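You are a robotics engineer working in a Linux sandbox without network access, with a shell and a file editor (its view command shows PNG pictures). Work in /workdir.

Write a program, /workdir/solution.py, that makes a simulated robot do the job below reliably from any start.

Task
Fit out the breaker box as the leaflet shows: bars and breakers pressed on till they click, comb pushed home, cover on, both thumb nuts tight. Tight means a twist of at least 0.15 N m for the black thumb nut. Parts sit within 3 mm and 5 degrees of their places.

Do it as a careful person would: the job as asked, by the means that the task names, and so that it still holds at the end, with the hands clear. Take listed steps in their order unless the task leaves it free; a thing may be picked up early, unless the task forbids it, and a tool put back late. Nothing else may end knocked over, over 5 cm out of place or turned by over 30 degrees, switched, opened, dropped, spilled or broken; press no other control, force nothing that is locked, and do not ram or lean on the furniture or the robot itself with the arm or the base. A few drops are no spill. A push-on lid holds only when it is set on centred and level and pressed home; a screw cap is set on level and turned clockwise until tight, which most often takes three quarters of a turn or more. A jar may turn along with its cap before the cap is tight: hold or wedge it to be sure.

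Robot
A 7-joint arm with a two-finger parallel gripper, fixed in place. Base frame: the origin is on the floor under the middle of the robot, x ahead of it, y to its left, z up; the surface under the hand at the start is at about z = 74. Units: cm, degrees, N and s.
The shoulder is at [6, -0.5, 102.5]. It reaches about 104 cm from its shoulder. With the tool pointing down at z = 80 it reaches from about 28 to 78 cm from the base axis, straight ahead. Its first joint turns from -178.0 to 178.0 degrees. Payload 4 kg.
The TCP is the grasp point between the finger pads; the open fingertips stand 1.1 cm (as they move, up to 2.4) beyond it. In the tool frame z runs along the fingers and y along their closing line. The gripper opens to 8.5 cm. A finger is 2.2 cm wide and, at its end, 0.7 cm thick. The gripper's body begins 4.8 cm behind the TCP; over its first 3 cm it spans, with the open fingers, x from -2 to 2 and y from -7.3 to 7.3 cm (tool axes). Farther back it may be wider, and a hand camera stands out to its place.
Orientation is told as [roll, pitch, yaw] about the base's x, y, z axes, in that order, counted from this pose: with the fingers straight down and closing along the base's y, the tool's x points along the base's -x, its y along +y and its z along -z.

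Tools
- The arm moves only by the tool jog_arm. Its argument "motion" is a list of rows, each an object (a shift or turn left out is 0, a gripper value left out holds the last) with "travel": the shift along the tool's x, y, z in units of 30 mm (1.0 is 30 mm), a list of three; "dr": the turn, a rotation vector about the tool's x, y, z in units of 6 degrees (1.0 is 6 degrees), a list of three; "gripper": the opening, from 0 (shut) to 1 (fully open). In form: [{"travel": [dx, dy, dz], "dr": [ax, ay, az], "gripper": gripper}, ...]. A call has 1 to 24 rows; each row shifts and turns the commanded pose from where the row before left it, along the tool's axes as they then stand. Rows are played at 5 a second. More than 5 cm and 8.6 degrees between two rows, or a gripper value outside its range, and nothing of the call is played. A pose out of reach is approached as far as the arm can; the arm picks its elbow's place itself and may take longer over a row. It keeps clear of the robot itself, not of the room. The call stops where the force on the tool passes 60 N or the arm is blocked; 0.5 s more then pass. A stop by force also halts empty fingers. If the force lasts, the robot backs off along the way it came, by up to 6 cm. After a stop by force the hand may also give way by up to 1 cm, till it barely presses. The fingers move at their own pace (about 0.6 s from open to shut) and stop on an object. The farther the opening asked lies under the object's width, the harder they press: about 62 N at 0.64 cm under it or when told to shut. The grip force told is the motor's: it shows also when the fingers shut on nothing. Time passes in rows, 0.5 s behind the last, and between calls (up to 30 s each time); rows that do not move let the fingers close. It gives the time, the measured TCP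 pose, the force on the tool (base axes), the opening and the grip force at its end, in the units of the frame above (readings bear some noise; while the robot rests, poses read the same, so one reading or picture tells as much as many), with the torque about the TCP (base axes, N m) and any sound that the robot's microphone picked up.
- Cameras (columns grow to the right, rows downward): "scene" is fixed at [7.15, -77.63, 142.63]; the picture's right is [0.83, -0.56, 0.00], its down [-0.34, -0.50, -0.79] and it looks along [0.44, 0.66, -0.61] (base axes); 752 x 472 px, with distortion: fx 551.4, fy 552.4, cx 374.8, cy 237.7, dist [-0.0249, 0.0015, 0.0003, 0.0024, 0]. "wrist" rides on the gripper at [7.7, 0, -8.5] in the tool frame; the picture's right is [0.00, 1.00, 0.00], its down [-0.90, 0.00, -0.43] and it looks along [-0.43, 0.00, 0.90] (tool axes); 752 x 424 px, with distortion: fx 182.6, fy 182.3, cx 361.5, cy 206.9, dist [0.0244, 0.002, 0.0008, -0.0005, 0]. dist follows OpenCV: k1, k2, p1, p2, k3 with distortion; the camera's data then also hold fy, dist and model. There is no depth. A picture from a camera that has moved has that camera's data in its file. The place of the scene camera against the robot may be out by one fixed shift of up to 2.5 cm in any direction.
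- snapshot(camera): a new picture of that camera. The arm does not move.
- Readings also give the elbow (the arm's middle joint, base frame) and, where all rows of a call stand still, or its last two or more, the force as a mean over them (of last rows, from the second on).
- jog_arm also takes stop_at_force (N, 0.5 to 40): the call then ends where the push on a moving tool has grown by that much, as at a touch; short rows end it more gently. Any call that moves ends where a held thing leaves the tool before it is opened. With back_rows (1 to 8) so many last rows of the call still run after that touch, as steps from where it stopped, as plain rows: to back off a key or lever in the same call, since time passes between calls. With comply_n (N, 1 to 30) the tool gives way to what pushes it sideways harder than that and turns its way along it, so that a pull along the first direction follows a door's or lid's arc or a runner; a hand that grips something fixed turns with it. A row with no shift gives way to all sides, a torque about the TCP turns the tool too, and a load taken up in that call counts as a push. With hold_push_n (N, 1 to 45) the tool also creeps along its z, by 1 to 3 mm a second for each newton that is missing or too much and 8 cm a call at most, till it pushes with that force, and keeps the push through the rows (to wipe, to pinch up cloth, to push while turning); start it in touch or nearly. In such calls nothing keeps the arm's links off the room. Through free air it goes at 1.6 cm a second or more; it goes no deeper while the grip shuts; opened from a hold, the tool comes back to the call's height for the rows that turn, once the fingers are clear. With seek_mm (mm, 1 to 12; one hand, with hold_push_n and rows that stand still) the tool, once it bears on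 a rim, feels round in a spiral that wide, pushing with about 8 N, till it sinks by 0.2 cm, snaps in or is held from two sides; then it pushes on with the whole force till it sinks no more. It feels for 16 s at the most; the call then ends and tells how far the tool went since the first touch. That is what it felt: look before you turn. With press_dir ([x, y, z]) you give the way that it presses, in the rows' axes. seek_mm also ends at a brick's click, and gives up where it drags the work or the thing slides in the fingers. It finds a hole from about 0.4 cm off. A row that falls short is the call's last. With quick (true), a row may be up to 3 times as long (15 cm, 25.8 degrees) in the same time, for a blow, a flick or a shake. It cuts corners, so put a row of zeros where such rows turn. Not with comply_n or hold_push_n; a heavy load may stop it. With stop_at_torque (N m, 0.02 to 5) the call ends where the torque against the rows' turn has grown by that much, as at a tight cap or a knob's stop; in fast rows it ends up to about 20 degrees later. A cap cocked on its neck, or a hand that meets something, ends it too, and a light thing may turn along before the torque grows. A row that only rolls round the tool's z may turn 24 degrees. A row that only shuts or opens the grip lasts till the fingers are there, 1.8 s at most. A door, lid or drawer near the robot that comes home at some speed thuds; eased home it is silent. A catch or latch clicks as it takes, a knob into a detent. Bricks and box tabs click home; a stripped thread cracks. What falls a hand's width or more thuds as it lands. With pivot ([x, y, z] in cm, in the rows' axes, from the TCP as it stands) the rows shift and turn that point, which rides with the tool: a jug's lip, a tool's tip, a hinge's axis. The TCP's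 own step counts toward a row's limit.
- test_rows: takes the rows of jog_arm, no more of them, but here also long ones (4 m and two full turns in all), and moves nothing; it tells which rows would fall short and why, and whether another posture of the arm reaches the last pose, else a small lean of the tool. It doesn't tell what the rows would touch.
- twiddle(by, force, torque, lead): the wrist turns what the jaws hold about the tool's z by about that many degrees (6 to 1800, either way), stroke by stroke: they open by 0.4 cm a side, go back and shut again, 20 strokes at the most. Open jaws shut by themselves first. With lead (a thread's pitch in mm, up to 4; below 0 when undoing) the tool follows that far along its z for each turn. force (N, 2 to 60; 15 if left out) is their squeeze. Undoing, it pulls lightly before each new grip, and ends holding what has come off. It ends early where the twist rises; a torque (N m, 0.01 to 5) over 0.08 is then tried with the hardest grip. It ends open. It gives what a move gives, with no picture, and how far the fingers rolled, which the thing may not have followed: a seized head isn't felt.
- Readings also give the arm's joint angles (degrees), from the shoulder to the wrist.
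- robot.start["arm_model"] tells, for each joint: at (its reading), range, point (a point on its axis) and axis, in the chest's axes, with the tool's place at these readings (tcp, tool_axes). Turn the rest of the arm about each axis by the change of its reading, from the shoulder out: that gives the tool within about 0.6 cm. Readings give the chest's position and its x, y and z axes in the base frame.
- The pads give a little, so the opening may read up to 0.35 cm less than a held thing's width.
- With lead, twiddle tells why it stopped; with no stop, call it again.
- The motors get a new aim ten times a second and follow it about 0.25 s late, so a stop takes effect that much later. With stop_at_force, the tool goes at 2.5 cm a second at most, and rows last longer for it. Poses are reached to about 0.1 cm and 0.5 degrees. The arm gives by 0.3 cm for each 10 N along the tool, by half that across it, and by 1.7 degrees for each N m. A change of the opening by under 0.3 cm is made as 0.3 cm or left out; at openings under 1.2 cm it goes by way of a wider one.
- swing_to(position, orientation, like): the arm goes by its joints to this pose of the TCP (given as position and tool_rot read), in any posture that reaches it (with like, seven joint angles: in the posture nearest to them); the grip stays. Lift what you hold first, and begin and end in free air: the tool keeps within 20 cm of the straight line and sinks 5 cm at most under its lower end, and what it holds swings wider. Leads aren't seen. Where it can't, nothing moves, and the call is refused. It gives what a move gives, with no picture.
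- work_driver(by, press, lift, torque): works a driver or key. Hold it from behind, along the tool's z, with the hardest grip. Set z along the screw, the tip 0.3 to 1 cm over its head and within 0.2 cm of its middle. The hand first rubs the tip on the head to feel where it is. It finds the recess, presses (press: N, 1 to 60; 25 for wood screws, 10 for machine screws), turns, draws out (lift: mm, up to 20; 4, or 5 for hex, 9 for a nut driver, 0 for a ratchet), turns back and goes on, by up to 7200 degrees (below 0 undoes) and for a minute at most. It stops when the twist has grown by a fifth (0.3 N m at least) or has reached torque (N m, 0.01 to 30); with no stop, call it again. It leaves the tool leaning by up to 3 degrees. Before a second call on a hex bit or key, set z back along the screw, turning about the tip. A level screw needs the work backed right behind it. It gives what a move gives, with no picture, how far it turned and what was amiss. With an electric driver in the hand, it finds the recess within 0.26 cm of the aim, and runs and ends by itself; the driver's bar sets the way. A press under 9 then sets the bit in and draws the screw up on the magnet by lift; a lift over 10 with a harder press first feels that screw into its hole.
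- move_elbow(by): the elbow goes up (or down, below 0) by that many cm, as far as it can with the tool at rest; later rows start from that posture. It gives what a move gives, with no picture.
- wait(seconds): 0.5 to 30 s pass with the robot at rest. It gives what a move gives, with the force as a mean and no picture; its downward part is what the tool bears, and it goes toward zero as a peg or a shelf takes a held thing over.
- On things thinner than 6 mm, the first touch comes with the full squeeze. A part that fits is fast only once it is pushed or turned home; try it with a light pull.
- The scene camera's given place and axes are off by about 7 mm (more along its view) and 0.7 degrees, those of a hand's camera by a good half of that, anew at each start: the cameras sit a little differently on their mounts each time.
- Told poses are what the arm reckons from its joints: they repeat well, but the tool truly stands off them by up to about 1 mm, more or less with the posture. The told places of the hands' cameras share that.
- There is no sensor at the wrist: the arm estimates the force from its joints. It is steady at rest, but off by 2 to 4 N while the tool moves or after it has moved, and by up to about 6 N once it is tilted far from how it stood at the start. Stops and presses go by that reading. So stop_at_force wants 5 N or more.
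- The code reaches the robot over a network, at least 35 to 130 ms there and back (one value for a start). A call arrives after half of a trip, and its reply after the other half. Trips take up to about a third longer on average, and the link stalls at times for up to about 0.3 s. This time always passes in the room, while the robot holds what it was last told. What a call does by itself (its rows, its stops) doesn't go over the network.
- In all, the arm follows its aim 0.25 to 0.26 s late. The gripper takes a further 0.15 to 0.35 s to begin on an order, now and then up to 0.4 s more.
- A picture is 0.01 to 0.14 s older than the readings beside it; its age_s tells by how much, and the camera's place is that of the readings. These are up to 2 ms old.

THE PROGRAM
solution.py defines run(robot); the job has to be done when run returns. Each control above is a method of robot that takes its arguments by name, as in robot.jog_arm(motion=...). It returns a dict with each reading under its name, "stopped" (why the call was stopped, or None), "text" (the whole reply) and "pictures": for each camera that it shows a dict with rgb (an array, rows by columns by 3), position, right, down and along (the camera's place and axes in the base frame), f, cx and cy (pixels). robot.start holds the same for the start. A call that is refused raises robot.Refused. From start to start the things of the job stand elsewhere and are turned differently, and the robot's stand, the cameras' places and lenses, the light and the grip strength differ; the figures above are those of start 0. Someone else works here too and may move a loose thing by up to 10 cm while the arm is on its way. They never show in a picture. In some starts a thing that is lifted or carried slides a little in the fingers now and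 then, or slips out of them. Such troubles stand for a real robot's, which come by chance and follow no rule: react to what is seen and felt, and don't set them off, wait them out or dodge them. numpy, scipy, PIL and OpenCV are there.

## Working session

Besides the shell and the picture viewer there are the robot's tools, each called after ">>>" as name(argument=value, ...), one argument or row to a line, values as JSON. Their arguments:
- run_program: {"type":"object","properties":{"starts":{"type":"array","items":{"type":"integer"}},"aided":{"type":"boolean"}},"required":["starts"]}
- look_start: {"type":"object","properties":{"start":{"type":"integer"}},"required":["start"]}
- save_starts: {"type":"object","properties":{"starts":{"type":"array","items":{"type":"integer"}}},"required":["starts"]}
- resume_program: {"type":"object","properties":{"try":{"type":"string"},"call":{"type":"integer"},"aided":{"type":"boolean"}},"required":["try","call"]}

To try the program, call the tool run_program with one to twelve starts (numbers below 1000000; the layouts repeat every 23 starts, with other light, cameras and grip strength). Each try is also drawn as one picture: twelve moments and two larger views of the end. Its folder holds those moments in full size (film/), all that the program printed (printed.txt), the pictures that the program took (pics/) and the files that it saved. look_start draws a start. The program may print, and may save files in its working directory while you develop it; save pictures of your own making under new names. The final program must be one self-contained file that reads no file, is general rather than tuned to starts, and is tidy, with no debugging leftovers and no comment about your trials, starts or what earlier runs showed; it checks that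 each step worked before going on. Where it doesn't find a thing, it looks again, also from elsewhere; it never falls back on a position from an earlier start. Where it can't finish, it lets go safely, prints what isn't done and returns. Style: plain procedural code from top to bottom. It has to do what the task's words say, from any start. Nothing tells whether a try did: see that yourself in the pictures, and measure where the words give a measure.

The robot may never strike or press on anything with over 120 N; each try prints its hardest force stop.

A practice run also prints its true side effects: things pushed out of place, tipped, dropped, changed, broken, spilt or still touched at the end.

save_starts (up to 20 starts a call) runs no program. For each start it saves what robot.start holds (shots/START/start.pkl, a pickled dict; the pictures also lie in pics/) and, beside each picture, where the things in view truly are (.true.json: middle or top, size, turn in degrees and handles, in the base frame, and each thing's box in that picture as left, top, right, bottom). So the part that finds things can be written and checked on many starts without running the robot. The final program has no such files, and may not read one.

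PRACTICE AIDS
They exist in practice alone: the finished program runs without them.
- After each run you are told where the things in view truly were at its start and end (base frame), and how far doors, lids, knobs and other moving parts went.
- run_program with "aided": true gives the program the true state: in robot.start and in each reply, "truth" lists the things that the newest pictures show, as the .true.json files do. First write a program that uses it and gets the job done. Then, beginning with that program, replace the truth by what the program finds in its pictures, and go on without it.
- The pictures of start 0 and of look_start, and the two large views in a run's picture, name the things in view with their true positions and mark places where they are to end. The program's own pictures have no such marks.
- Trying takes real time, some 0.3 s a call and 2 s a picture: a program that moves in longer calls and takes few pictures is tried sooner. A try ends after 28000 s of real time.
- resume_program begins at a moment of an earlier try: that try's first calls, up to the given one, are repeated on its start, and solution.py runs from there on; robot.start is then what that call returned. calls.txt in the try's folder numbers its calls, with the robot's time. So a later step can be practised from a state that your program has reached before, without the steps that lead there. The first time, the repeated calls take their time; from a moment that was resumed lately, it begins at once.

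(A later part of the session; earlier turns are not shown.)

```bash
cd /workdir; ls; wc -l src/*.py; tail -n 60 runs/036_start53/log.txt | cut -c1-260
```

```text
b1.py
b2.py
base_t.txt
base_tp.txt
base_tr.txt
body.py
both.sh
both2.sh
build.py
c0.py
c1.py
c2.py
chk.py
crop.py
dd.py
dev_log.py
dev_survey.py
drops.py
dv.py
e1.py
ed.py
fake.py
feat0.pkl
feat1.pkl
g1.py
g2.py
g3.py
gfit.py
gt.py
gt0.pkl
gt1.pkl
jt.py
lk.py
m1.py
m2.py
m3.py
m4.py
m5.py
m6.py
m7.py
m8.py
m9.py
mf.py
mkdrops.py
mont.py
new_tp.txt
o0.txt
o1.txt
p1.py
picked0.pkl
picked1.pkl
pics
probe.py
runs
sc1.py
shots
slips.py
solution.py
src
src_0029
src_0330
start0
sv.py
t.py
t2.py
t3.py
t4.py
tab.py
tc.py
tf.py
tf2.py
tf3.py
tf4.py
tp.py
tr.py
v
vis0.py
x.py
xlib.py
z.py
   94 src/10_geom.py
  138 src/20_models.py
  181 src/30_vision.py
   81 src/32_fit.py
  170 src/34_find.py
  161 src/36_fallen.py
  183 src/40_arm.py
  121 src/50_look.py
  221 src/60_plan.py
  373 src/70_work.py
 1723 total
 141   242 lower 0.08 F -2 -1 0 xy -0.01 -0.07
 142   243 shut 2.48
 146   250 look#32 True first nut* q0.49/20 d[0.01 -0.03 -0.03 /0.0 0.0 -0.0] err[0.03 -0.09 0.01]
 147   255 lower 0.07 F -0 -0 1 xy 0.02 -0.02
 151   258 GRIP first nut w2.5 at 55 -13 77 t35 r58 > 58 -13 76 t55 r-63
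 156   268 look#33 True first nut q0.75/25 d[0.21 0.00 -0.24 /-0.0 -1.5 0.0] err[-0.25 -0.13 0.08]
 158   274 lower -0.02 F -1 -0 1 xy -0.01 -0.04
 159   276 shut 2.48
 163   283 look#34 True first nut* q0.81/24 d[0.02 -0.04 0.06 /0.0 0.0 0.0] err[0.01 0.08 -0.23]
 164   288 lower -0.02 F -1 -1 1 xy -0.01 -0.05
 168   291 SEARCH ['first nut']
 177   300 scan#35:3 truth first nut {(58.1, -14.1, 74.7): 180} in base ['-15.3 0.1 0.7']
 177   300 find first nut q0.67 58.2 -13.9 74.7 up 0 0 1 yaw 0
 177   300 fallen first nut q0.74 58.1 -13.9 74.7 up -0.0 0.0 -1.0
 177   300 READY first nut -0.0 0.0 -1.0 err[0.03 0.16 0.00]
 179   300 GRIP first nut w2.5 at 56 -14 77 t46 r35 > 52 -50 77 t45 r-91
 183   313 look#38 True first nut q0.80/15 d[0.04 0.03 -0.00 /0.0 0.0 -0.0] err[0.02 0.11 0.00]
 185   320 lower -0.05 F -1 -0 0 xy -0.03 -0.02
 186   322 shut 0.0
 187   323 SETBACK the fingers missed the first nut
 188   325 SEARCH ['first nut']
 197   333 scan#39:3 truth first nut {(58.9, -13.9, 74.7): 180} in base ['-15.0 -0.7 0.7']
 197   333 find first nut q0.68 59.0 -13.8 74.7 up 0 0 1 yaw 0
 197   333 fallen first nut q0.74 59.0 -13.8 74.7 up -0.0 0.0 -1.0
 199   333 SEARCH ['first nut']
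 208   348 scan#42:3 truth first nut {(58.9, -13.9, 74.7): 180} in base ['-15.0 -0.7 0.7']
 208   348 find first nut q0.69 59.0 -13.8 74.7 up -0 0 1 yaw 0
 208   348 fallen first nut q0.74 59.0 -13.8 74.7 up 0.0 0.0 -1.0
 208   348 READY first nut -0.0 0.0 1.0 err[0.13 0.13 -0.00]
 208   348 FORCED earth leakage unit inf -0 0 1 0 1 0
 208   348 SEARCH ['earth leakage unit']
 217   364 scan#45:3 truth earth leakage unit {(68.5, 25.0, 77.5): 0} in base ['24.9 -4.1 3.5']
 217   364 find earth leakage unit q0.82 68.5 25.2 77.5 up -0 0 1 yaw -90
 217   364 fallen earth leakage unit q0.82 68.5 25.2 77.5 up -0.0 0.0 1.0
 219   364 SEARCH ['earth leakage unit']
 228   382 scan#48:3 truth earth leakage unit {(68.5, 25.0, 77.5): 0} in base ['24.9 -4.1 3.5']
 228   382 find earth leakage unit q0.81 68.6 25.2 77.5 up -0 -0 1 yaw -90
 228   382 fallen earth leakage unit q0.81 68.6 25.2 77.5 up -0.0 -0.0 1.0
 228   382 READY earth leakage unit -0.0 -0.0 1.0 err[0.06 0.16 0.05 0]
 228   382 FORCED white breaker inf -0 -0 1 0 1 0
 228   382 SEARCH ['white breaker']
 237   401 scan#51:3 truth white breaker {(55.0, 28.3, 77.5): 0} in base ['26.1 9.8 3.5']
 237   401 find white breaker q0.85 55.1 28.5 77.6 up -0 -0 1 yaw -83
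 237   401 fallen white breaker q0.85 55.1 28.5 77.6 up -0.0 -0.0 1.0
 239   401 SEARCH ['white breaker']
 248   420 scan#54:3 truth white breaker {(55.0, 28.3, 77.5): 0} in base ['26.1 9.8 3.5']
 248   420 find white breaker q0.84 55.1 28.5 77.6 up -0 0 1 yaw -83
 248   420 fallen white breaker q0.86 55.1 28.5 77.6 up -0.0 -0.0 1.0
 248   420 READY white breaker -0.0 0.0 1.0 err[0.07 0.20 0.05 -0]
 248   420 FORCED main switch inf -0 -0 1 0 1 0
 248   420 SEARCH ['main switch']
 257   439 scan#57:3 truth main switch {(68.4, 18.1, 77.5): 0} in base ['18.1 -5.1 3.5']
 257   439 find main switch q0.79 68.4 18.3 77.5 up -0 -0 1 yaw -87
 257   439 fallen main switch q0.79 68.4 18.3 77.5 up -0.0 -0.0 1.0
 259   439 SEARCH ['main switch']
 268   460 scan#60:3 truth main switch {(68.4, 18.1, 77.5): 0} in base ['18.1 -5.1 3.5']
 268   460 find main switch q0.80 68.4 18.3 77.5 up -0 -0 1 yaw -87
 268   460 fallen main switch q0.81 68.5 18.3 77.5 up -0.0 -0.0 1.0
 268   460 READY main switch -0.0 -0.0 1.0 err[0.05 0.16 0.05 0]
 269   475 END real 1170 cpu 166
```

```bash
cd /workdir; cat sc1.py; cat build.py
```

```text
def _until_ready(name):
    for _ in range(8):
        try:
            rise(); search()
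            if world['held']: put_aside()
            step = plan_with_room(name)
            if 'roll' in step: roll_comb(step)
            elif step['seat'] is not None: break
            elif grip(step): put_down(step['place'])
        except Setback as e: _log('SETBACK', e)
    rise(); world['lost'].append(name); search(); _log('READY', name, _r(world['poses'][name][2, :3], 1), _true(name, world['poses'][name]))
def _run(robot):
    global grip_faces
    start_up(robot); survey(); P = world['poses']
    try:
        P['comb'] = P['comb'] @ frame(1.6 * Z, turn(Y, 180)); _until_ready('comb')
        P['first nut'] = P['first nut'] @ frame(1.4 * Z, turn(Y, 180)); _until_ready('first nut'); _until_ready('first nut')
        faces = grip_faces
        for name, rows in (('earth leakage unit', (4, 5)), ('white breaker', (4, 5)), ('main switch', (3,))):
            grip_faces = lambda n: [(*f[:4], f[4] + 60 * (i not in rows and n == name)) for i, f in enumerate(faces(n))]
            holds = [h for h in grasps(name) if h['handicap'] < 50]; maps = height_maps(name); tools = np.array([h['tool'] for h in holds]); grip_faces = faces
            here = hold_costs((P[name] @ tools)[None], holds, maps)[0]
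            places = free_places(name, [turn(X, 90), turn(X, -90)] if rows == (3,) or P[name][2, 2] > .7 else [turn(Y, 90), turn(Y, -90)], maps)
            total = here + hold_costs(places[:, None] @ tools, holds, maps) + edge_costs(places)[:, None]; r, k = np.unravel_index(total.argmin(), total.shape)
            _log('FORCED', name, total.min(), _r(P[name][2, :3], 0), _r(places[r, 2, :3], 0))
            try:
                if np.isfinite(total.min()) and within_reach(P[name] @ tools[k], places[r] @ tools[k]) and grip(dict(holds[k], name=name, pick=tools[k], place=places[r], seat=None)): put_down(places[r])
            except Setback as e: _log('SETBACK', e)
            rise(); world['lost'].append(name); _until_ready(name)
    except Stuck as e: _log('STUCK', e)
    let_go()
"""build.py [final] [until=NAME] [resume=RUN:NAME]"""
import sys,glob,pickle,base64,zlib
a=dict((x.split('=')+[''])[:2] for x in sys.argv[1:])
s=''.join(open(f).read() for f in sorted(glob.glob('src/*.py')))
if 'final' not in a:
    s+=open('dev_log.py').read()+f"_UNTIL = {a.get('until')!r}\n_RESUME = None\n_DROP = {int(a.get('drop',0))}\n"
    if 'resume' in a:
        r,n=a['resume'].split(':'); st=pickle.load(open(f'runs/{r}/looks.pkl','rb'))['states'][n]; print('resume at call',st[0])
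        s+=f"import base64 as _b, zlib as _z\n_RESUME = _pk.loads(_z.decompress(_b.b64decode({base64.b64encode(zlib.compress(pickle.dumps(st)))!r})))\n"
if 'script' in a: s+=open(a['script']).read()
open('solution.py','w').write(s); compile(s,'solution.py','exec')
```

```bash
cd /workdir; cat src/10_geom.py src/20_models.py src/30_vision.py
```

```text
"""Fits out the breaker box as its leaflet shows.

Lengths are in cm, angles in degrees; a pose is a 4 x 4 matrix. Things are found by fitting
models made of blocks and cylinders to the pictures of the hand camera.
"""
import cv2
import numpy as np
from scipy.spatial.transform import Rotation

X, Y, Z = np.eye(3)
TABLE_Z = 74.0
TRAVEL_Z = TABLE_Z + 9.3                    # above everything that stands on the table
SAFE_DEPTH = 12                             # things are carried this far in from the table's edge
DOWN = np.diag([-1.0, 1.0, -1.0])           # the tool's axes at roll, pitch and yaw 0
CAMERA = np.array([7.7, 0.0, -8.5])         # the hand camera in the tool's frame
CELL = 0.3                                  # grid of the search for things
FINE_CELL = 0.15                            # the same for fallen things
ON_TABLE = (3, 3, 0.003, 0.01, 0.01, 15)    # how far a fit may shift and turn a resting thing
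FALLEN = (3, 3, 2, 20, 20, 20)              # the same for one that lies on other things
FIRM_IN_HAND = (0.3, 0.1, 0.005, 0.2, 0.2, 0.3)     # the same, in the tool's axes, for a held thing
LOOSE_IN_HAND = (0.5, 0.1, 0.5, 1, 5, 1)            # and for one that has slid in the fingers

# The leaflet's steps: each part with its place in the frame of the box's base.
SEATS = {'blue bar': (-4.5, 6.2, 1.2), 'green bar': (3.5, 6.2, 1.2),
         'main switch': (-5.55, 0, 0.8), 'earth leakage unit': (-1.85, 0, 0.8), 'white breaker': (0.925, 0, 0.8),
         'first grey breaker': (2.775, 0, 0.8), 'second grey breaker': (4.625, 0, 0.8), 'black breaker': (6.475, 0, 0.8),
         'comb': (1.85, -4.64, 2.0), 'cover': (0, 0, 1.8), 'first nut': (-9.7, -6.4, 5.8), 'second nut': (9.7, 6.4, 5.8)}
EASIEST_FIRST = ('base', 'cover', 'comb', 'main switch', 'earth leakage unit', 'blue bar', 'green bar', 'first nut',
                 'second nut', 'white breaker', 'black breaker', 'first grey breaker', 'second grey breaker')

world = {}                                  # the robot, its last readings and all that is known of the things


class Setback(Exception):
    """A step went wrong and may be tried again."""


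class Stuck(Exception):
    """The job can't go on."""


# ---------------------------------------------------------------- poses

def turn(axis, degrees):
    return Rotation.from_rotvec(np.radians(degrees) * np.asarray(axis, float)).as_matrix()


def frame(position=(0, 0, 0), rotation=np.eye(3)):
    pose = np.eye(4)
    pose[:3, :3], pose[:3, 3] = rotation, position
    return pose


def inverse(pose):
    return frame(-pose[:3, :3].T @ pose[:3, 3], pose[:3, :3].T)


def apply(pose, points):
    return np.asarray(points, float) @ pose[:3, :3].T + pose[:3, 3]


def shifted(pose, by):
    return frame(pose[:3, 3] + by, pose[:3, :3])


def nudge(six):
    """The pose of a shift and a rotation vector in degrees."""
    return frame(six[:3], Rotation.from_rotvec(six[3:], degrees=True).as_matrix())


def twist(rotation):
    return Rotation.from_matrix(rotation).as_rotvec(degrees=True)


def apart(a, b):
    """Distance and angle between two poses."""
    return np.linalg.norm(a[:3, 3] - b[:3, 3]), np.linalg.norm(twist(a[:3, :3].T @ b[:3, :3]))


def alike(a, b, distance, degrees):
    return np.all(np.array(apart(a, b)) <= (distance, degrees))


def heading(vector):
    return np.degrees(np.arctan2(vector[..., 1], vector[..., 0]))


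def wrap(degrees):
    return (degrees + 180) % 360 - 180


def unit(vectors):
    return vectors / np.maximum(np.linalg.norm(vectors, axis=-1, keepdims=True), 1e-9)


# ---------------------------------------------------------------- models
# A solid is a row x0, x1, y0, y1, z0, z1, paint, round. A part's x points right as seen from
# its front, its y to the back; its origin is the middle of its underside.

(TABLE, BLACK, GREY, WHITE, RED, CREAM, BLUE, GREEN, ORANGE, BRASS, STEEL, SHELL, COPPER, SHELF, FLOOR,
 LIGHT_PRINT, DARK_PRINT) = range(17)
PAINTS = np.array([[1, 1, 1], [.11, .09, .08], [.52, .48, .46], [1.35, 1.27, 1.2], [1.2, .17, .12], [1.3, 1.14, .75],
                   [.23, .57, 1.13], [.33, .86, .3], [1.36, .7, .2], [.75, .5, .17], [1, .92, .82], [.82, .79, .74],
                   [.7, .25, .1], [.27, .25, .24], [.64, .61, .57], [1.1, 1.05, 1.02], [.9, .85, .8]])


def block(x0, x1, y0, y1, z0, z1, paint=BLACK):
    return [min(x0, x1), max(x0, x1), min(y0, y1), max(y0, y1), z0, z1, paint, 0]


def post(x, y, radius, z0, z1, paint=BLACK):
    return [x - radius, x + radius, y - radius, y + radius, z0, z1, paint, 1]


def base_solids():
    solids = [block(-10.9, 10.9, -7.9, 7.9, 0, 0.8, FLOOR), block(-8.2, 8.2, -1.75, 1.75, 0.8, 1.4, STEEL),
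              block(-4, 7.6, -7.7, -4.12, 0.8, 2, SHELF)]
    solids += [block(x - 0.7, x + 0.7, -0.24, 0.24, 1.4, 1.401) for x in np.arange(-3, 4) * 2.2]
    for s in (-1, 1):
        solids += [block(-11, 11, s * 7.7, s * 8, 0, 1.8, SHELL), block(s * 10.7, s * 11, -8, 8, 0, 1.8, SHELL),
                   post(s * 9.7, s * 6.4, 0.6, 0.8, 5.5, SHELL), post(s * 9.7, s * 6.4, 0.3, 5.5, 7.6, STEEL)]
    for x, paint in ((-4.5, BLUE), (3.5, GREEN)):
        solids += [block(x - 3.1, x + 3.1, 5.2, 7.2, 0.8, 1.2, paint)]
        solids += [block(x + s * 2.85, x + s * 3.1, 5.2, 7.2, 0.8, 1.5, paint) for s in (-1, 1)]
    return solids


def breaker_solids(half, paint, lever):
    solids = [block(-half, half, -4, -1.8, 0, 0.6, paint), block(-half, half, 1.8, 4, 0, 0.6, paint),
              block(-half, half, -3.1, 4, 0.6, 4.5, paint), block(-half, half, -4, 0, 0.6, 1.5, paint),
              block(-half, half, -4, 0, 2.05, 4.5, paint), block(-half, half, -2.25, 2.25, 4.5, 6.4, paint),
              block(0.17 - half, half - 0.17, -1.7, 0.1, 6.4, 6.401),
              block(0.3 - half, half - 0.3, -1.5, -0.7, 6.4, 7.1, lever)]
    solids += [post(x, y, 0.36, 4.5, 4.501, SHELL) for x in {0.87 - half, half - 0.87} for y in (-3.2, 3.2)]
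    if paint in (GREY, BLACK):
        solids.append(block(-0.7, 0.7, 0.8, 1.5, 6.4, 6.401, LIGHT_PRINT))
    return solids


def bar_solids(paint):
    solids = [block(-2.78, 2.78, -0.7, 0.7, 0, 1.38, paint), block(-2.58, 2.58, -0.44, 0.44, 1.38, 2.18, BRASS)]
    for x in np.arange(-2.5, 3) * 0.805:
        solids += [post(x, 0, 0.24, 2.18, 2.32, STEEL), block(x - 0.17, x + 0.17, -0.441, 0.441, 1.59, 1.93)]
    return solids


def comb_solids():
    teeth = [block(x - 0.3, x + 0.3, 0.64, 1.44, 0.52, 0.55, COPPER) for x in np.arange(-2.5, 3) * 1.85]
    return [block(-5.5, 5.5, -0.64, 0.64, 0, 1.6, ORANGE)] + teeth


def nut_solids():
    return [post(0, 0, 1.28, 0.48, 1.4), post(0, 0, 0.6, 0, 0.48)]


def cover_solids():
    solids = [block(-4.45, 4.45, 3.15, 4.55, 4, 5.5, WHITE), block(-6.8, -5.2, -4.1, -3.3, 4, 4.001, DARK_PRINT)]
    for s in (-1, 1):
        solids += [block(-11, 11, s * 2.35, s * 8, 3.97, 4, WHITE), block(s * 7.4, s * 11, -8, 8, 3.97, 4, WHITE),
                   block(-11, 11, s * 7.7, s * 8, 0, 4, WHITE), block(s * 10.7, s * 11, -8, 8, 0, 4, WHITE),
                   post(s * 9.7, s * 6.4, 0.37, 4, 4.001)]
    return solids


MODELS = {name: np.array(solids, float) for name, solids in {
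    'base': base_solids(), 'cover': cover_solids(), 'comb': comb_solids(),
    'blue bar': bar_solids(BLUE), 'green bar': bar_solids(GREEN),
    'main switch': breaker_solids(1.76, RED, BLACK), 'earth leakage unit': breaker_solids(1.76, CREAM, BLUE),
    'white breaker': breaker_solids(0.87, WHITE, BLACK), 'black breaker': breaker_solids(0.87, BLACK, WHITE),
    'first grey breaker': breaker_solids(0.87, GREY, BLACK), 'second grey breaker': breaker_solids(0.87, GREY, BLACK),
    'first nut': nut_solids(), 'second nut': nut_solids()}.items()}
SOLIDS = dict(MODELS)                       # here the base grows by each part that is fitted to it

# The ways a thing can rest on the table, upright first.
RESTS = {name: [np.eye(3)] + [turn(axis, angle) for axis, angle in (
    () if name in ('base', 'cover') or 'nut' in name else
    ((X, 90), (X, 180)) if 'bar' in name or name == 'comb' else ((Y, 90), (Y, -90)))] for name in SOLIDS}
# The ways a toppled comb lies, each with the point to roll it by and the edge that it rolls over, toward upright.
COMB_ROLLS = [(233, (0, -0.46, -0.24), (0, 0.64, 1.6), 53), (180, (0, -0.34, 0), (0, -0.64, 1.6), 90),
              (90, (0, 0.64, 0.3), (0, -0.64, 0), 90)]


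def corners(solids):
    return solids[:, [(i, j, k) for i in (0, 1) for j in (2, 3) for k in (4, 5)]]


def surface(solids, spacing):
    """Points all over the faces of solids."""
    clouds = []
    for solid in solids:
        low, high = solid[0:6:2], solid[1:6:2]
        ticks = [np.linspace(-1, 1, int(np.ceil(size / spacing)) + 1) for size in high - low]
        cube = np.stack(np.meshgrid(*ticks), -1).reshape(-1, 3)
        cube = cube[np.abs(cube).max(1) == 1]
        if solid[7]:
            cube[:, :2] = unit(cube[:, :2]) * np.abs(cube[:, :2]).max(1, keepdims=True)
        clouds.append((low + high) / 2 + cube * (high - low) / 2)
    return np.vstack(clouds)


def resting(name, rotation, x=0.0, y=0.0):
    """The pose of a thing on the table with its middle over x, y."""
    points = corners(SOLIDS[name]).reshape(-1, 3)
    middle = rotation @ (points.min(0) + points.max(0)) / 2
    return frame([x - middle[0], y - middle[1], TABLE_Z - (points @ rotation[2]).min()], rotation)


def middle_of(name, pose):
    points = corners(SOLIDS[name]).reshape(-1, 3)
    return apply(pose, (points.min(0) + points.max(0)) / 2)


def fingertip(width):
    """How far the fingertips stand beyond the TCP at an opening."""
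    return np.sqrt(5.75 ** 2 - (width / 2 - 0.57) ** 2) - 3.36


def hand_solids(width):
    """The hand in the tool's frame: ten solids for the fingers, then its body and the camera."""
    half, tip = width / 2, fingertip(width)
    solids = []
    for s in (-1, 1):
        solids += [block(-1.1, 1.1, s * half, s * (half + 0.7), tip - 0.65, tip),
                   block(-1.1, 1.1, s * half, s * (half + 1.1), tip - 3.9, tip - 0.65),
                   block(-1.4, 1.4, s * half, s * (half + 2.1), tip - 4.5, tip - 3.9),
                   block(-1.4, 1.4, s * (half + 0.2), s * (half + 3.05), tip - 5.6, tip - 4.5),
                   block(-2, 2, s * (half + 0.2), s * (half + 3.05), -6.5, tip - 5.4)]
    reach = max(half + 3.05, 6.2)
    return np.array(solids + [block(-2, 2, -reach, reach, -9.3, -6), post(0, 0, 4.3, -34, -7.6),
                              block(3.8, 10.2, -1.5, 1.5, -13, -7.9), block(0, 7.8, -4.8, 4.8, -18.5, -14),
                              block(-6.3, -3.8, -2, 2, -13.5, -8.5)])


# ---------------------------------------------------------------- pictures and model fitting

def project(view, points):
    """Pixels of points in the base frame."""
    local = apply(inverse(view['told'] @ world['mount']), points)
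    depth = np.maximum(local[..., 2], 0.5)
    x, y = np.clip(local[..., 0] / depth, -4, 4), np.clip(local[..., 1] / depth, -4, 4)
    fx, fy, cx, cy, k1, k2, p1, p2 = view['lens']
    r2 = x * x + y * y
    gain = 1 + k1 * r2 + k2 * r2 * r2
    return np.stack([(x * gain + 2 * p1 * x * y + p2 * (r2 + 2 * x * x)) * fx + cx,
                     (y * gain + p1 * (r2 + 2 * y * y) + 2 * p2 * x * y) * fy + cy], -1)


def eye(view):
    return (view['told'] @ world['mount'])[:3, 3]


def sample(image, pixels):
    """Values of an image at pixels of any shape; zero outside."""
    flat = pixels.reshape(-1, 2).astype(np.float32)
    grid = np.pad(flat, ((0, 1024 - len(flat) % 1024), (0, 0))).reshape(-1, 1024, 2)
    values = cv2.remap(image, grid, None, cv2.INTER_LINEAR)
    return values.reshape((-1,) + image.shape[2:])[:len(flat)].reshape(pixels.shape[:-1] + image.shape[2:])


def make_view(picture):
    """A picture of the hand camera with the gripper masked out."""
    axes = Rotation.from_matrix(np.column_stack([picture['right'], picture['down'], picture['along']])).as_matrix()
    view = {'told': frame(picture['position'], axes), 'rgb': picture['rgb'],
            'lens': (picture['f'], picture['fy'], picture['cx'], picture['cy'], *picture['dist'][:4])}
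    view['free'] = np.zeros(view['rgb'].shape[:2], np.float32)
    view['free'][4:int(picture['cy'] + 0.54 * picture['fy']), 4:-4] = 1
    mask_out(view, hand_solids(world['width'])[:10], world['tcp'])
    balance(view)
    return view


def mask_out(view, solids, pose):
    hidden = np.zeros(view['free'].shape, np.uint8)
    for box in apply(pose, corners(solids)):
        cv2.fillConvexPoly(hidden, cv2.convexHull(np.round(project(view, box)).astype(np.int32)), 1)
    view['free'] *= 1 - cv2.dilate(hidden, np.ones((7, 7)))


def balance(view):
    """Sets a view's colours relative to the table's, which takes out the exposure and the colour cast."""
    rgb = view['rgb'].astype(np.float32)
    pixels = project(view, table_grid((world['front'], -60), (world['foot'], 60))[::3, ::3])
    colours = sample(rgb, pixels[sample(view['free'], pixels) > 0.99])
    colours = colours[(colours.mean(1) > 45) & (colours.max(1) < 240)]
    if len(colours) > 40:
        blueness = colours[:, 2] / (colours[:, 0] + 5)
        world['table colour'] = np.median(colours[blueness >= np.percentile(blueness, 75)], 0)
    view['image'] = rgb / world['table colour']


def cast(origin, rays, bodies):
    """What the rays meet first: distance in ray lengths, body, paint and the face's normal."""
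    depth = np.full(len(rays), np.inf)
    owner = np.full(len(rays), -1)
    paint = np.full(len(rays), TABLE)
    normal = np.tile(Z, (len(rays), 1))
    length = np.linalg.norm(rays, axis=1)
    for index, (solids, pose) in enumerate(bodies):
        low, high = solids[:, 0:6:2], solids[:, 1:6:2]
        middle = apply(pose, (low.min(0) + high.max(0)) / 2) - origin
        radius = np.linalg.norm(high.max(0) - low.min(0)) / 2
        near = np.flatnonzero(middle @ middle - (rays @ middle / length) ** 2 < radius ** 2)
        if not len(near):
            continue
        start = apply(inverse(pose), origin)
        way = (rays[near] @ pose[:3, :3] + 1e-9)[:, None]
        a, b = (low - start) / way, (high - start) / way
        enter, leave = np.minimum(a, b), np.maximum(a, b)
        for k in np.flatnonzero(solids[:, 7]):
            off, flat = start[:2] - (low[k, :2] + high[k, :2]) / 2, way[:, 0, :2]
            square, dot = (flat ** 2).sum(1), flat @ off
            root = dot ** 2 - square * (off @ off - ((high[k, 0] - low[k, 0]) / 2) ** 2)
            half = np.where(root > 0, np.sqrt(np.abs(root)), -1e6)
            enter[:, k, :2], leave[:, k, :2] = ((-dot - half) / square)[:, None], ((-dot + half) / square)[:, None]
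        hit = enter.max(2)
        hit = np.where((hit < leave.min(2)) & (hit > 0), hit, np.inf)
        first = hit.argmin(1)
        won = np.flatnonzero(hit[np.arange(len(near)), first] < depth[near])
        rows, first = near[won], first[won]
        depth[rows], owner[rows], paint[rows] = hit[won, first], index, solids[first, 6]
        normal[rows] = pose[:3, :3].T[enter[won, first].argmax(1)]
    normal *= -np.sign((normal * rays).sum(1, keepdims=True))
    return depth, owner, paint, normal


def outline(solids, viewpoint, spacing):
    """Points along the edges of the solids, and the edges' directions."""
    points, ways = [], []
    for solid in solids[solids[:, 6] < LIGHT_PRINT]:
        low, high = solid[0:6:2], solid[1:6:2]
        levels = (low[2], high[2]) if high[2] - low[2] > 0.05 else (high[2],)
        lines = []
        if solid[7]:
            middle, radius = (low + high) / 2 * [1, 1, 0], (high[0] - low[0]) / 2
            angles = np.linspace(0, 2 * np.pi, max(8, int(2 * np.pi * radius / spacing)), endpoint=False)
            ring = np.stack([np.cos(angles), np.sin(angles), 0 * angles], 1)
            for z in levels:
                points.append(middle + radius * ring + z * Z)
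                ways.append(np.cross(Z, ring))
            toward = (viewpoint - middle) * [1, 1, 0]
            if np.linalg.norm(toward) > 1.5 * radius:
                spread = np.degrees(np.arccos(radius / np.linalg.norm(toward)))
                lines = [(middle + turn(Z, s) @ unit(toward) * radius + low[2] * Z, 2) for s in (spread, -spread)]
        else:
            lines += [((low[0], y, z), 0) for y in (low[1], high[1]) for z in levels]
            lines += [((x, low[1], z), 1) for x in (low[0], high[0]) for z in levels]
            lines += [((x, y, low[2]), 2) for x in (low[0], high[0]) for y in (low[1], high[1])]
        for start, axis in lines:
            size = high[axis] - low[axis]
            if size > 0.3:
                count = max(1, int(size / spacing))
                points.append(start + np.outer((np.arange(count) + 0.5) * size / count, np.eye(3)[axis]))
                ways.append(np.tile(np.eye(3)[axis], (count, 1)))
    return np.vstack(points), np.vstack(ways)


def expected_edges(view, solids, pose, others):
    """The edges of a body that a picture should show, each with the contrast it should have."""
    origin = eye(view)
    spacing = max(0.2, np.linalg.norm(origin - pose[:3, 3]) / 55)
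    local, ways = outline(solids, apply(inverse(pose), origin), spacing)
    points, ways = apply(pose, local), ways @ pose[:3, :3].T
    pixels = project(view, points)
    along = project(view, points + 0.01 * ways) - pixels
    keep = (sample(view['free'], pixels) > 0.99) & (np.linalg.norm(along, axis=1) * spacing > 0.008)
    points, ways, pixels, along = points[keep], ways[keep], pixels[keep], along[keep]
    across = unit(along)[:, ::-1] * [1, -1]
    side = unit(np.cross(ways, points - origin))
    rate = ((project(view, points + 0.01 * side) - pixels) * across).sum(1) * 100
    offsets = np.array([-1.8, -0.05, 0.05, 1.8])[:, None, None] * (side / rate[:, None])
    rays = points - origin + offsets
    depth, owner, paint, normal = cast(origin, rays.reshape(-1, 3), [(solids, pose)] + others)
    depth, owner, paint, normal = depth.reshape(4, -1), owner.reshape(4, -1), paint.reshape(4, -1), normal.reshape(4, -1, 3)
    depth = np.where(owner < 0, np.abs((TABLE_Z - origin[2]) / rays[..., 2]), depth)
    shade = PAINTS[paint] * (0.75 + 0.25 * normal[..., 2:])
    even = [(paint[i] == paint[i + 1]) & ((normal[i] * normal[i + 1]).sum(1) > 0.9) for i in range(3)]
    seen = (np.abs(np.minimum(depth[1], depth[2]) - 1) < 0.004) & ((owner[1] == 0) | (owner[2] == 0))
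    step = np.maximum(depth[1], depth[2]) > 1.03
    keep = seen & (~even[1] | step) & even[0] & even[2]
    # Shadows blur the edges in hollow corners and those against the table.
    hollow = (1 / depth[0] + 1 / depth[3] > 2.002) & ~step
    clearness = np.where(hollow, 0.3, np.where((paint[1] == TABLE) | (paint[2] == TABLE), 0.6, 1))
    return {'points': points[keep], 'pixels': pixels[keep], 'across': across[keep], 'clearness': clearness[keep],
            'contrast': (shade[2] - shade[1])[keep], 'same': (paint[1] == paint[2])[keep]}


def find_edges(view, edges, reach):
    """How far across each expected edge the picture has one, and how strong that is."""
    offsets = np.arange(-reach - 1.5, reach + 1.6, 0.5)
    across, rows = edges['across'], np.arange(len(edges['across']))
    line = edges['pixels'][:, None] + offsets[None, :, None] * across[:, None]
    along = (across[:, ::-1] * [1, -1])[:, None]
    profile = sum(sample(view['image'], line + k * along) for k in (-1, 0, 1)) / 3
    level = profile.mean((1, 2), keepdims=True) + 0.02
    profile = (profile / level) ** 1.5 * level / 1.5 / (0.35 + 0.8 * level)
    slope = (profile[:, 4:] - profile[:, :-4]) * 0.5 + (profile[:, 3:-1] - profile[:, 1:-3])
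    offsets = offsets[3:-3]
    signed = (slope * unit(edges['contrast'])[:, None]).sum(2)
    sure = (np.linalg.norm(edges['contrast'], axis=1) > 0.6) & ~edges['same']
    response = np.where(sure[:, None], signed, np.linalg.norm(slope, axis=2))
    left, middle, right = response[:, :-2], response[:, 1:-1], response[:, 2:]
    peaks = np.sqrt(np.where((middle >= left) & (middle > right), np.maximum(middle, 0), 0))
    centre = np.zeros(len(rows))
    if reach > 3:
        # All edges first vote for one common shift of the picture.
        shifts = np.mgrid[-reach:reach + 0.1, -reach:reach + 0.1].reshape(2, -1)
        shifts = across @ shifts[:, np.linalg.norm(shifts, axis=0) <= reach - 1]
        votes = peaks @ np.exp(-0.5 * ((offsets[:, None] - offsets) / 1.2) ** 2)
        centre = shifts[:, votes[rows[:, None], np.round((shifts - offsets[0]) * 2).astype(int)].sum(0).argmax()]
    best = (peaks * np.exp(-0.5 * ((offsets - centre[:, None]) / min(reach, 3)) ** 2)).argmax(1)
    left, middle, right = left[rows, best], middle[rows, best], right[rows, best]
    fine = np.clip(0.25 * (right - left) / np.maximum(2 * middle - left - right, 1e-6), -0.25, 0.25)
    return offsets[best] + fine, peaks[rows, best] ** 2
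```

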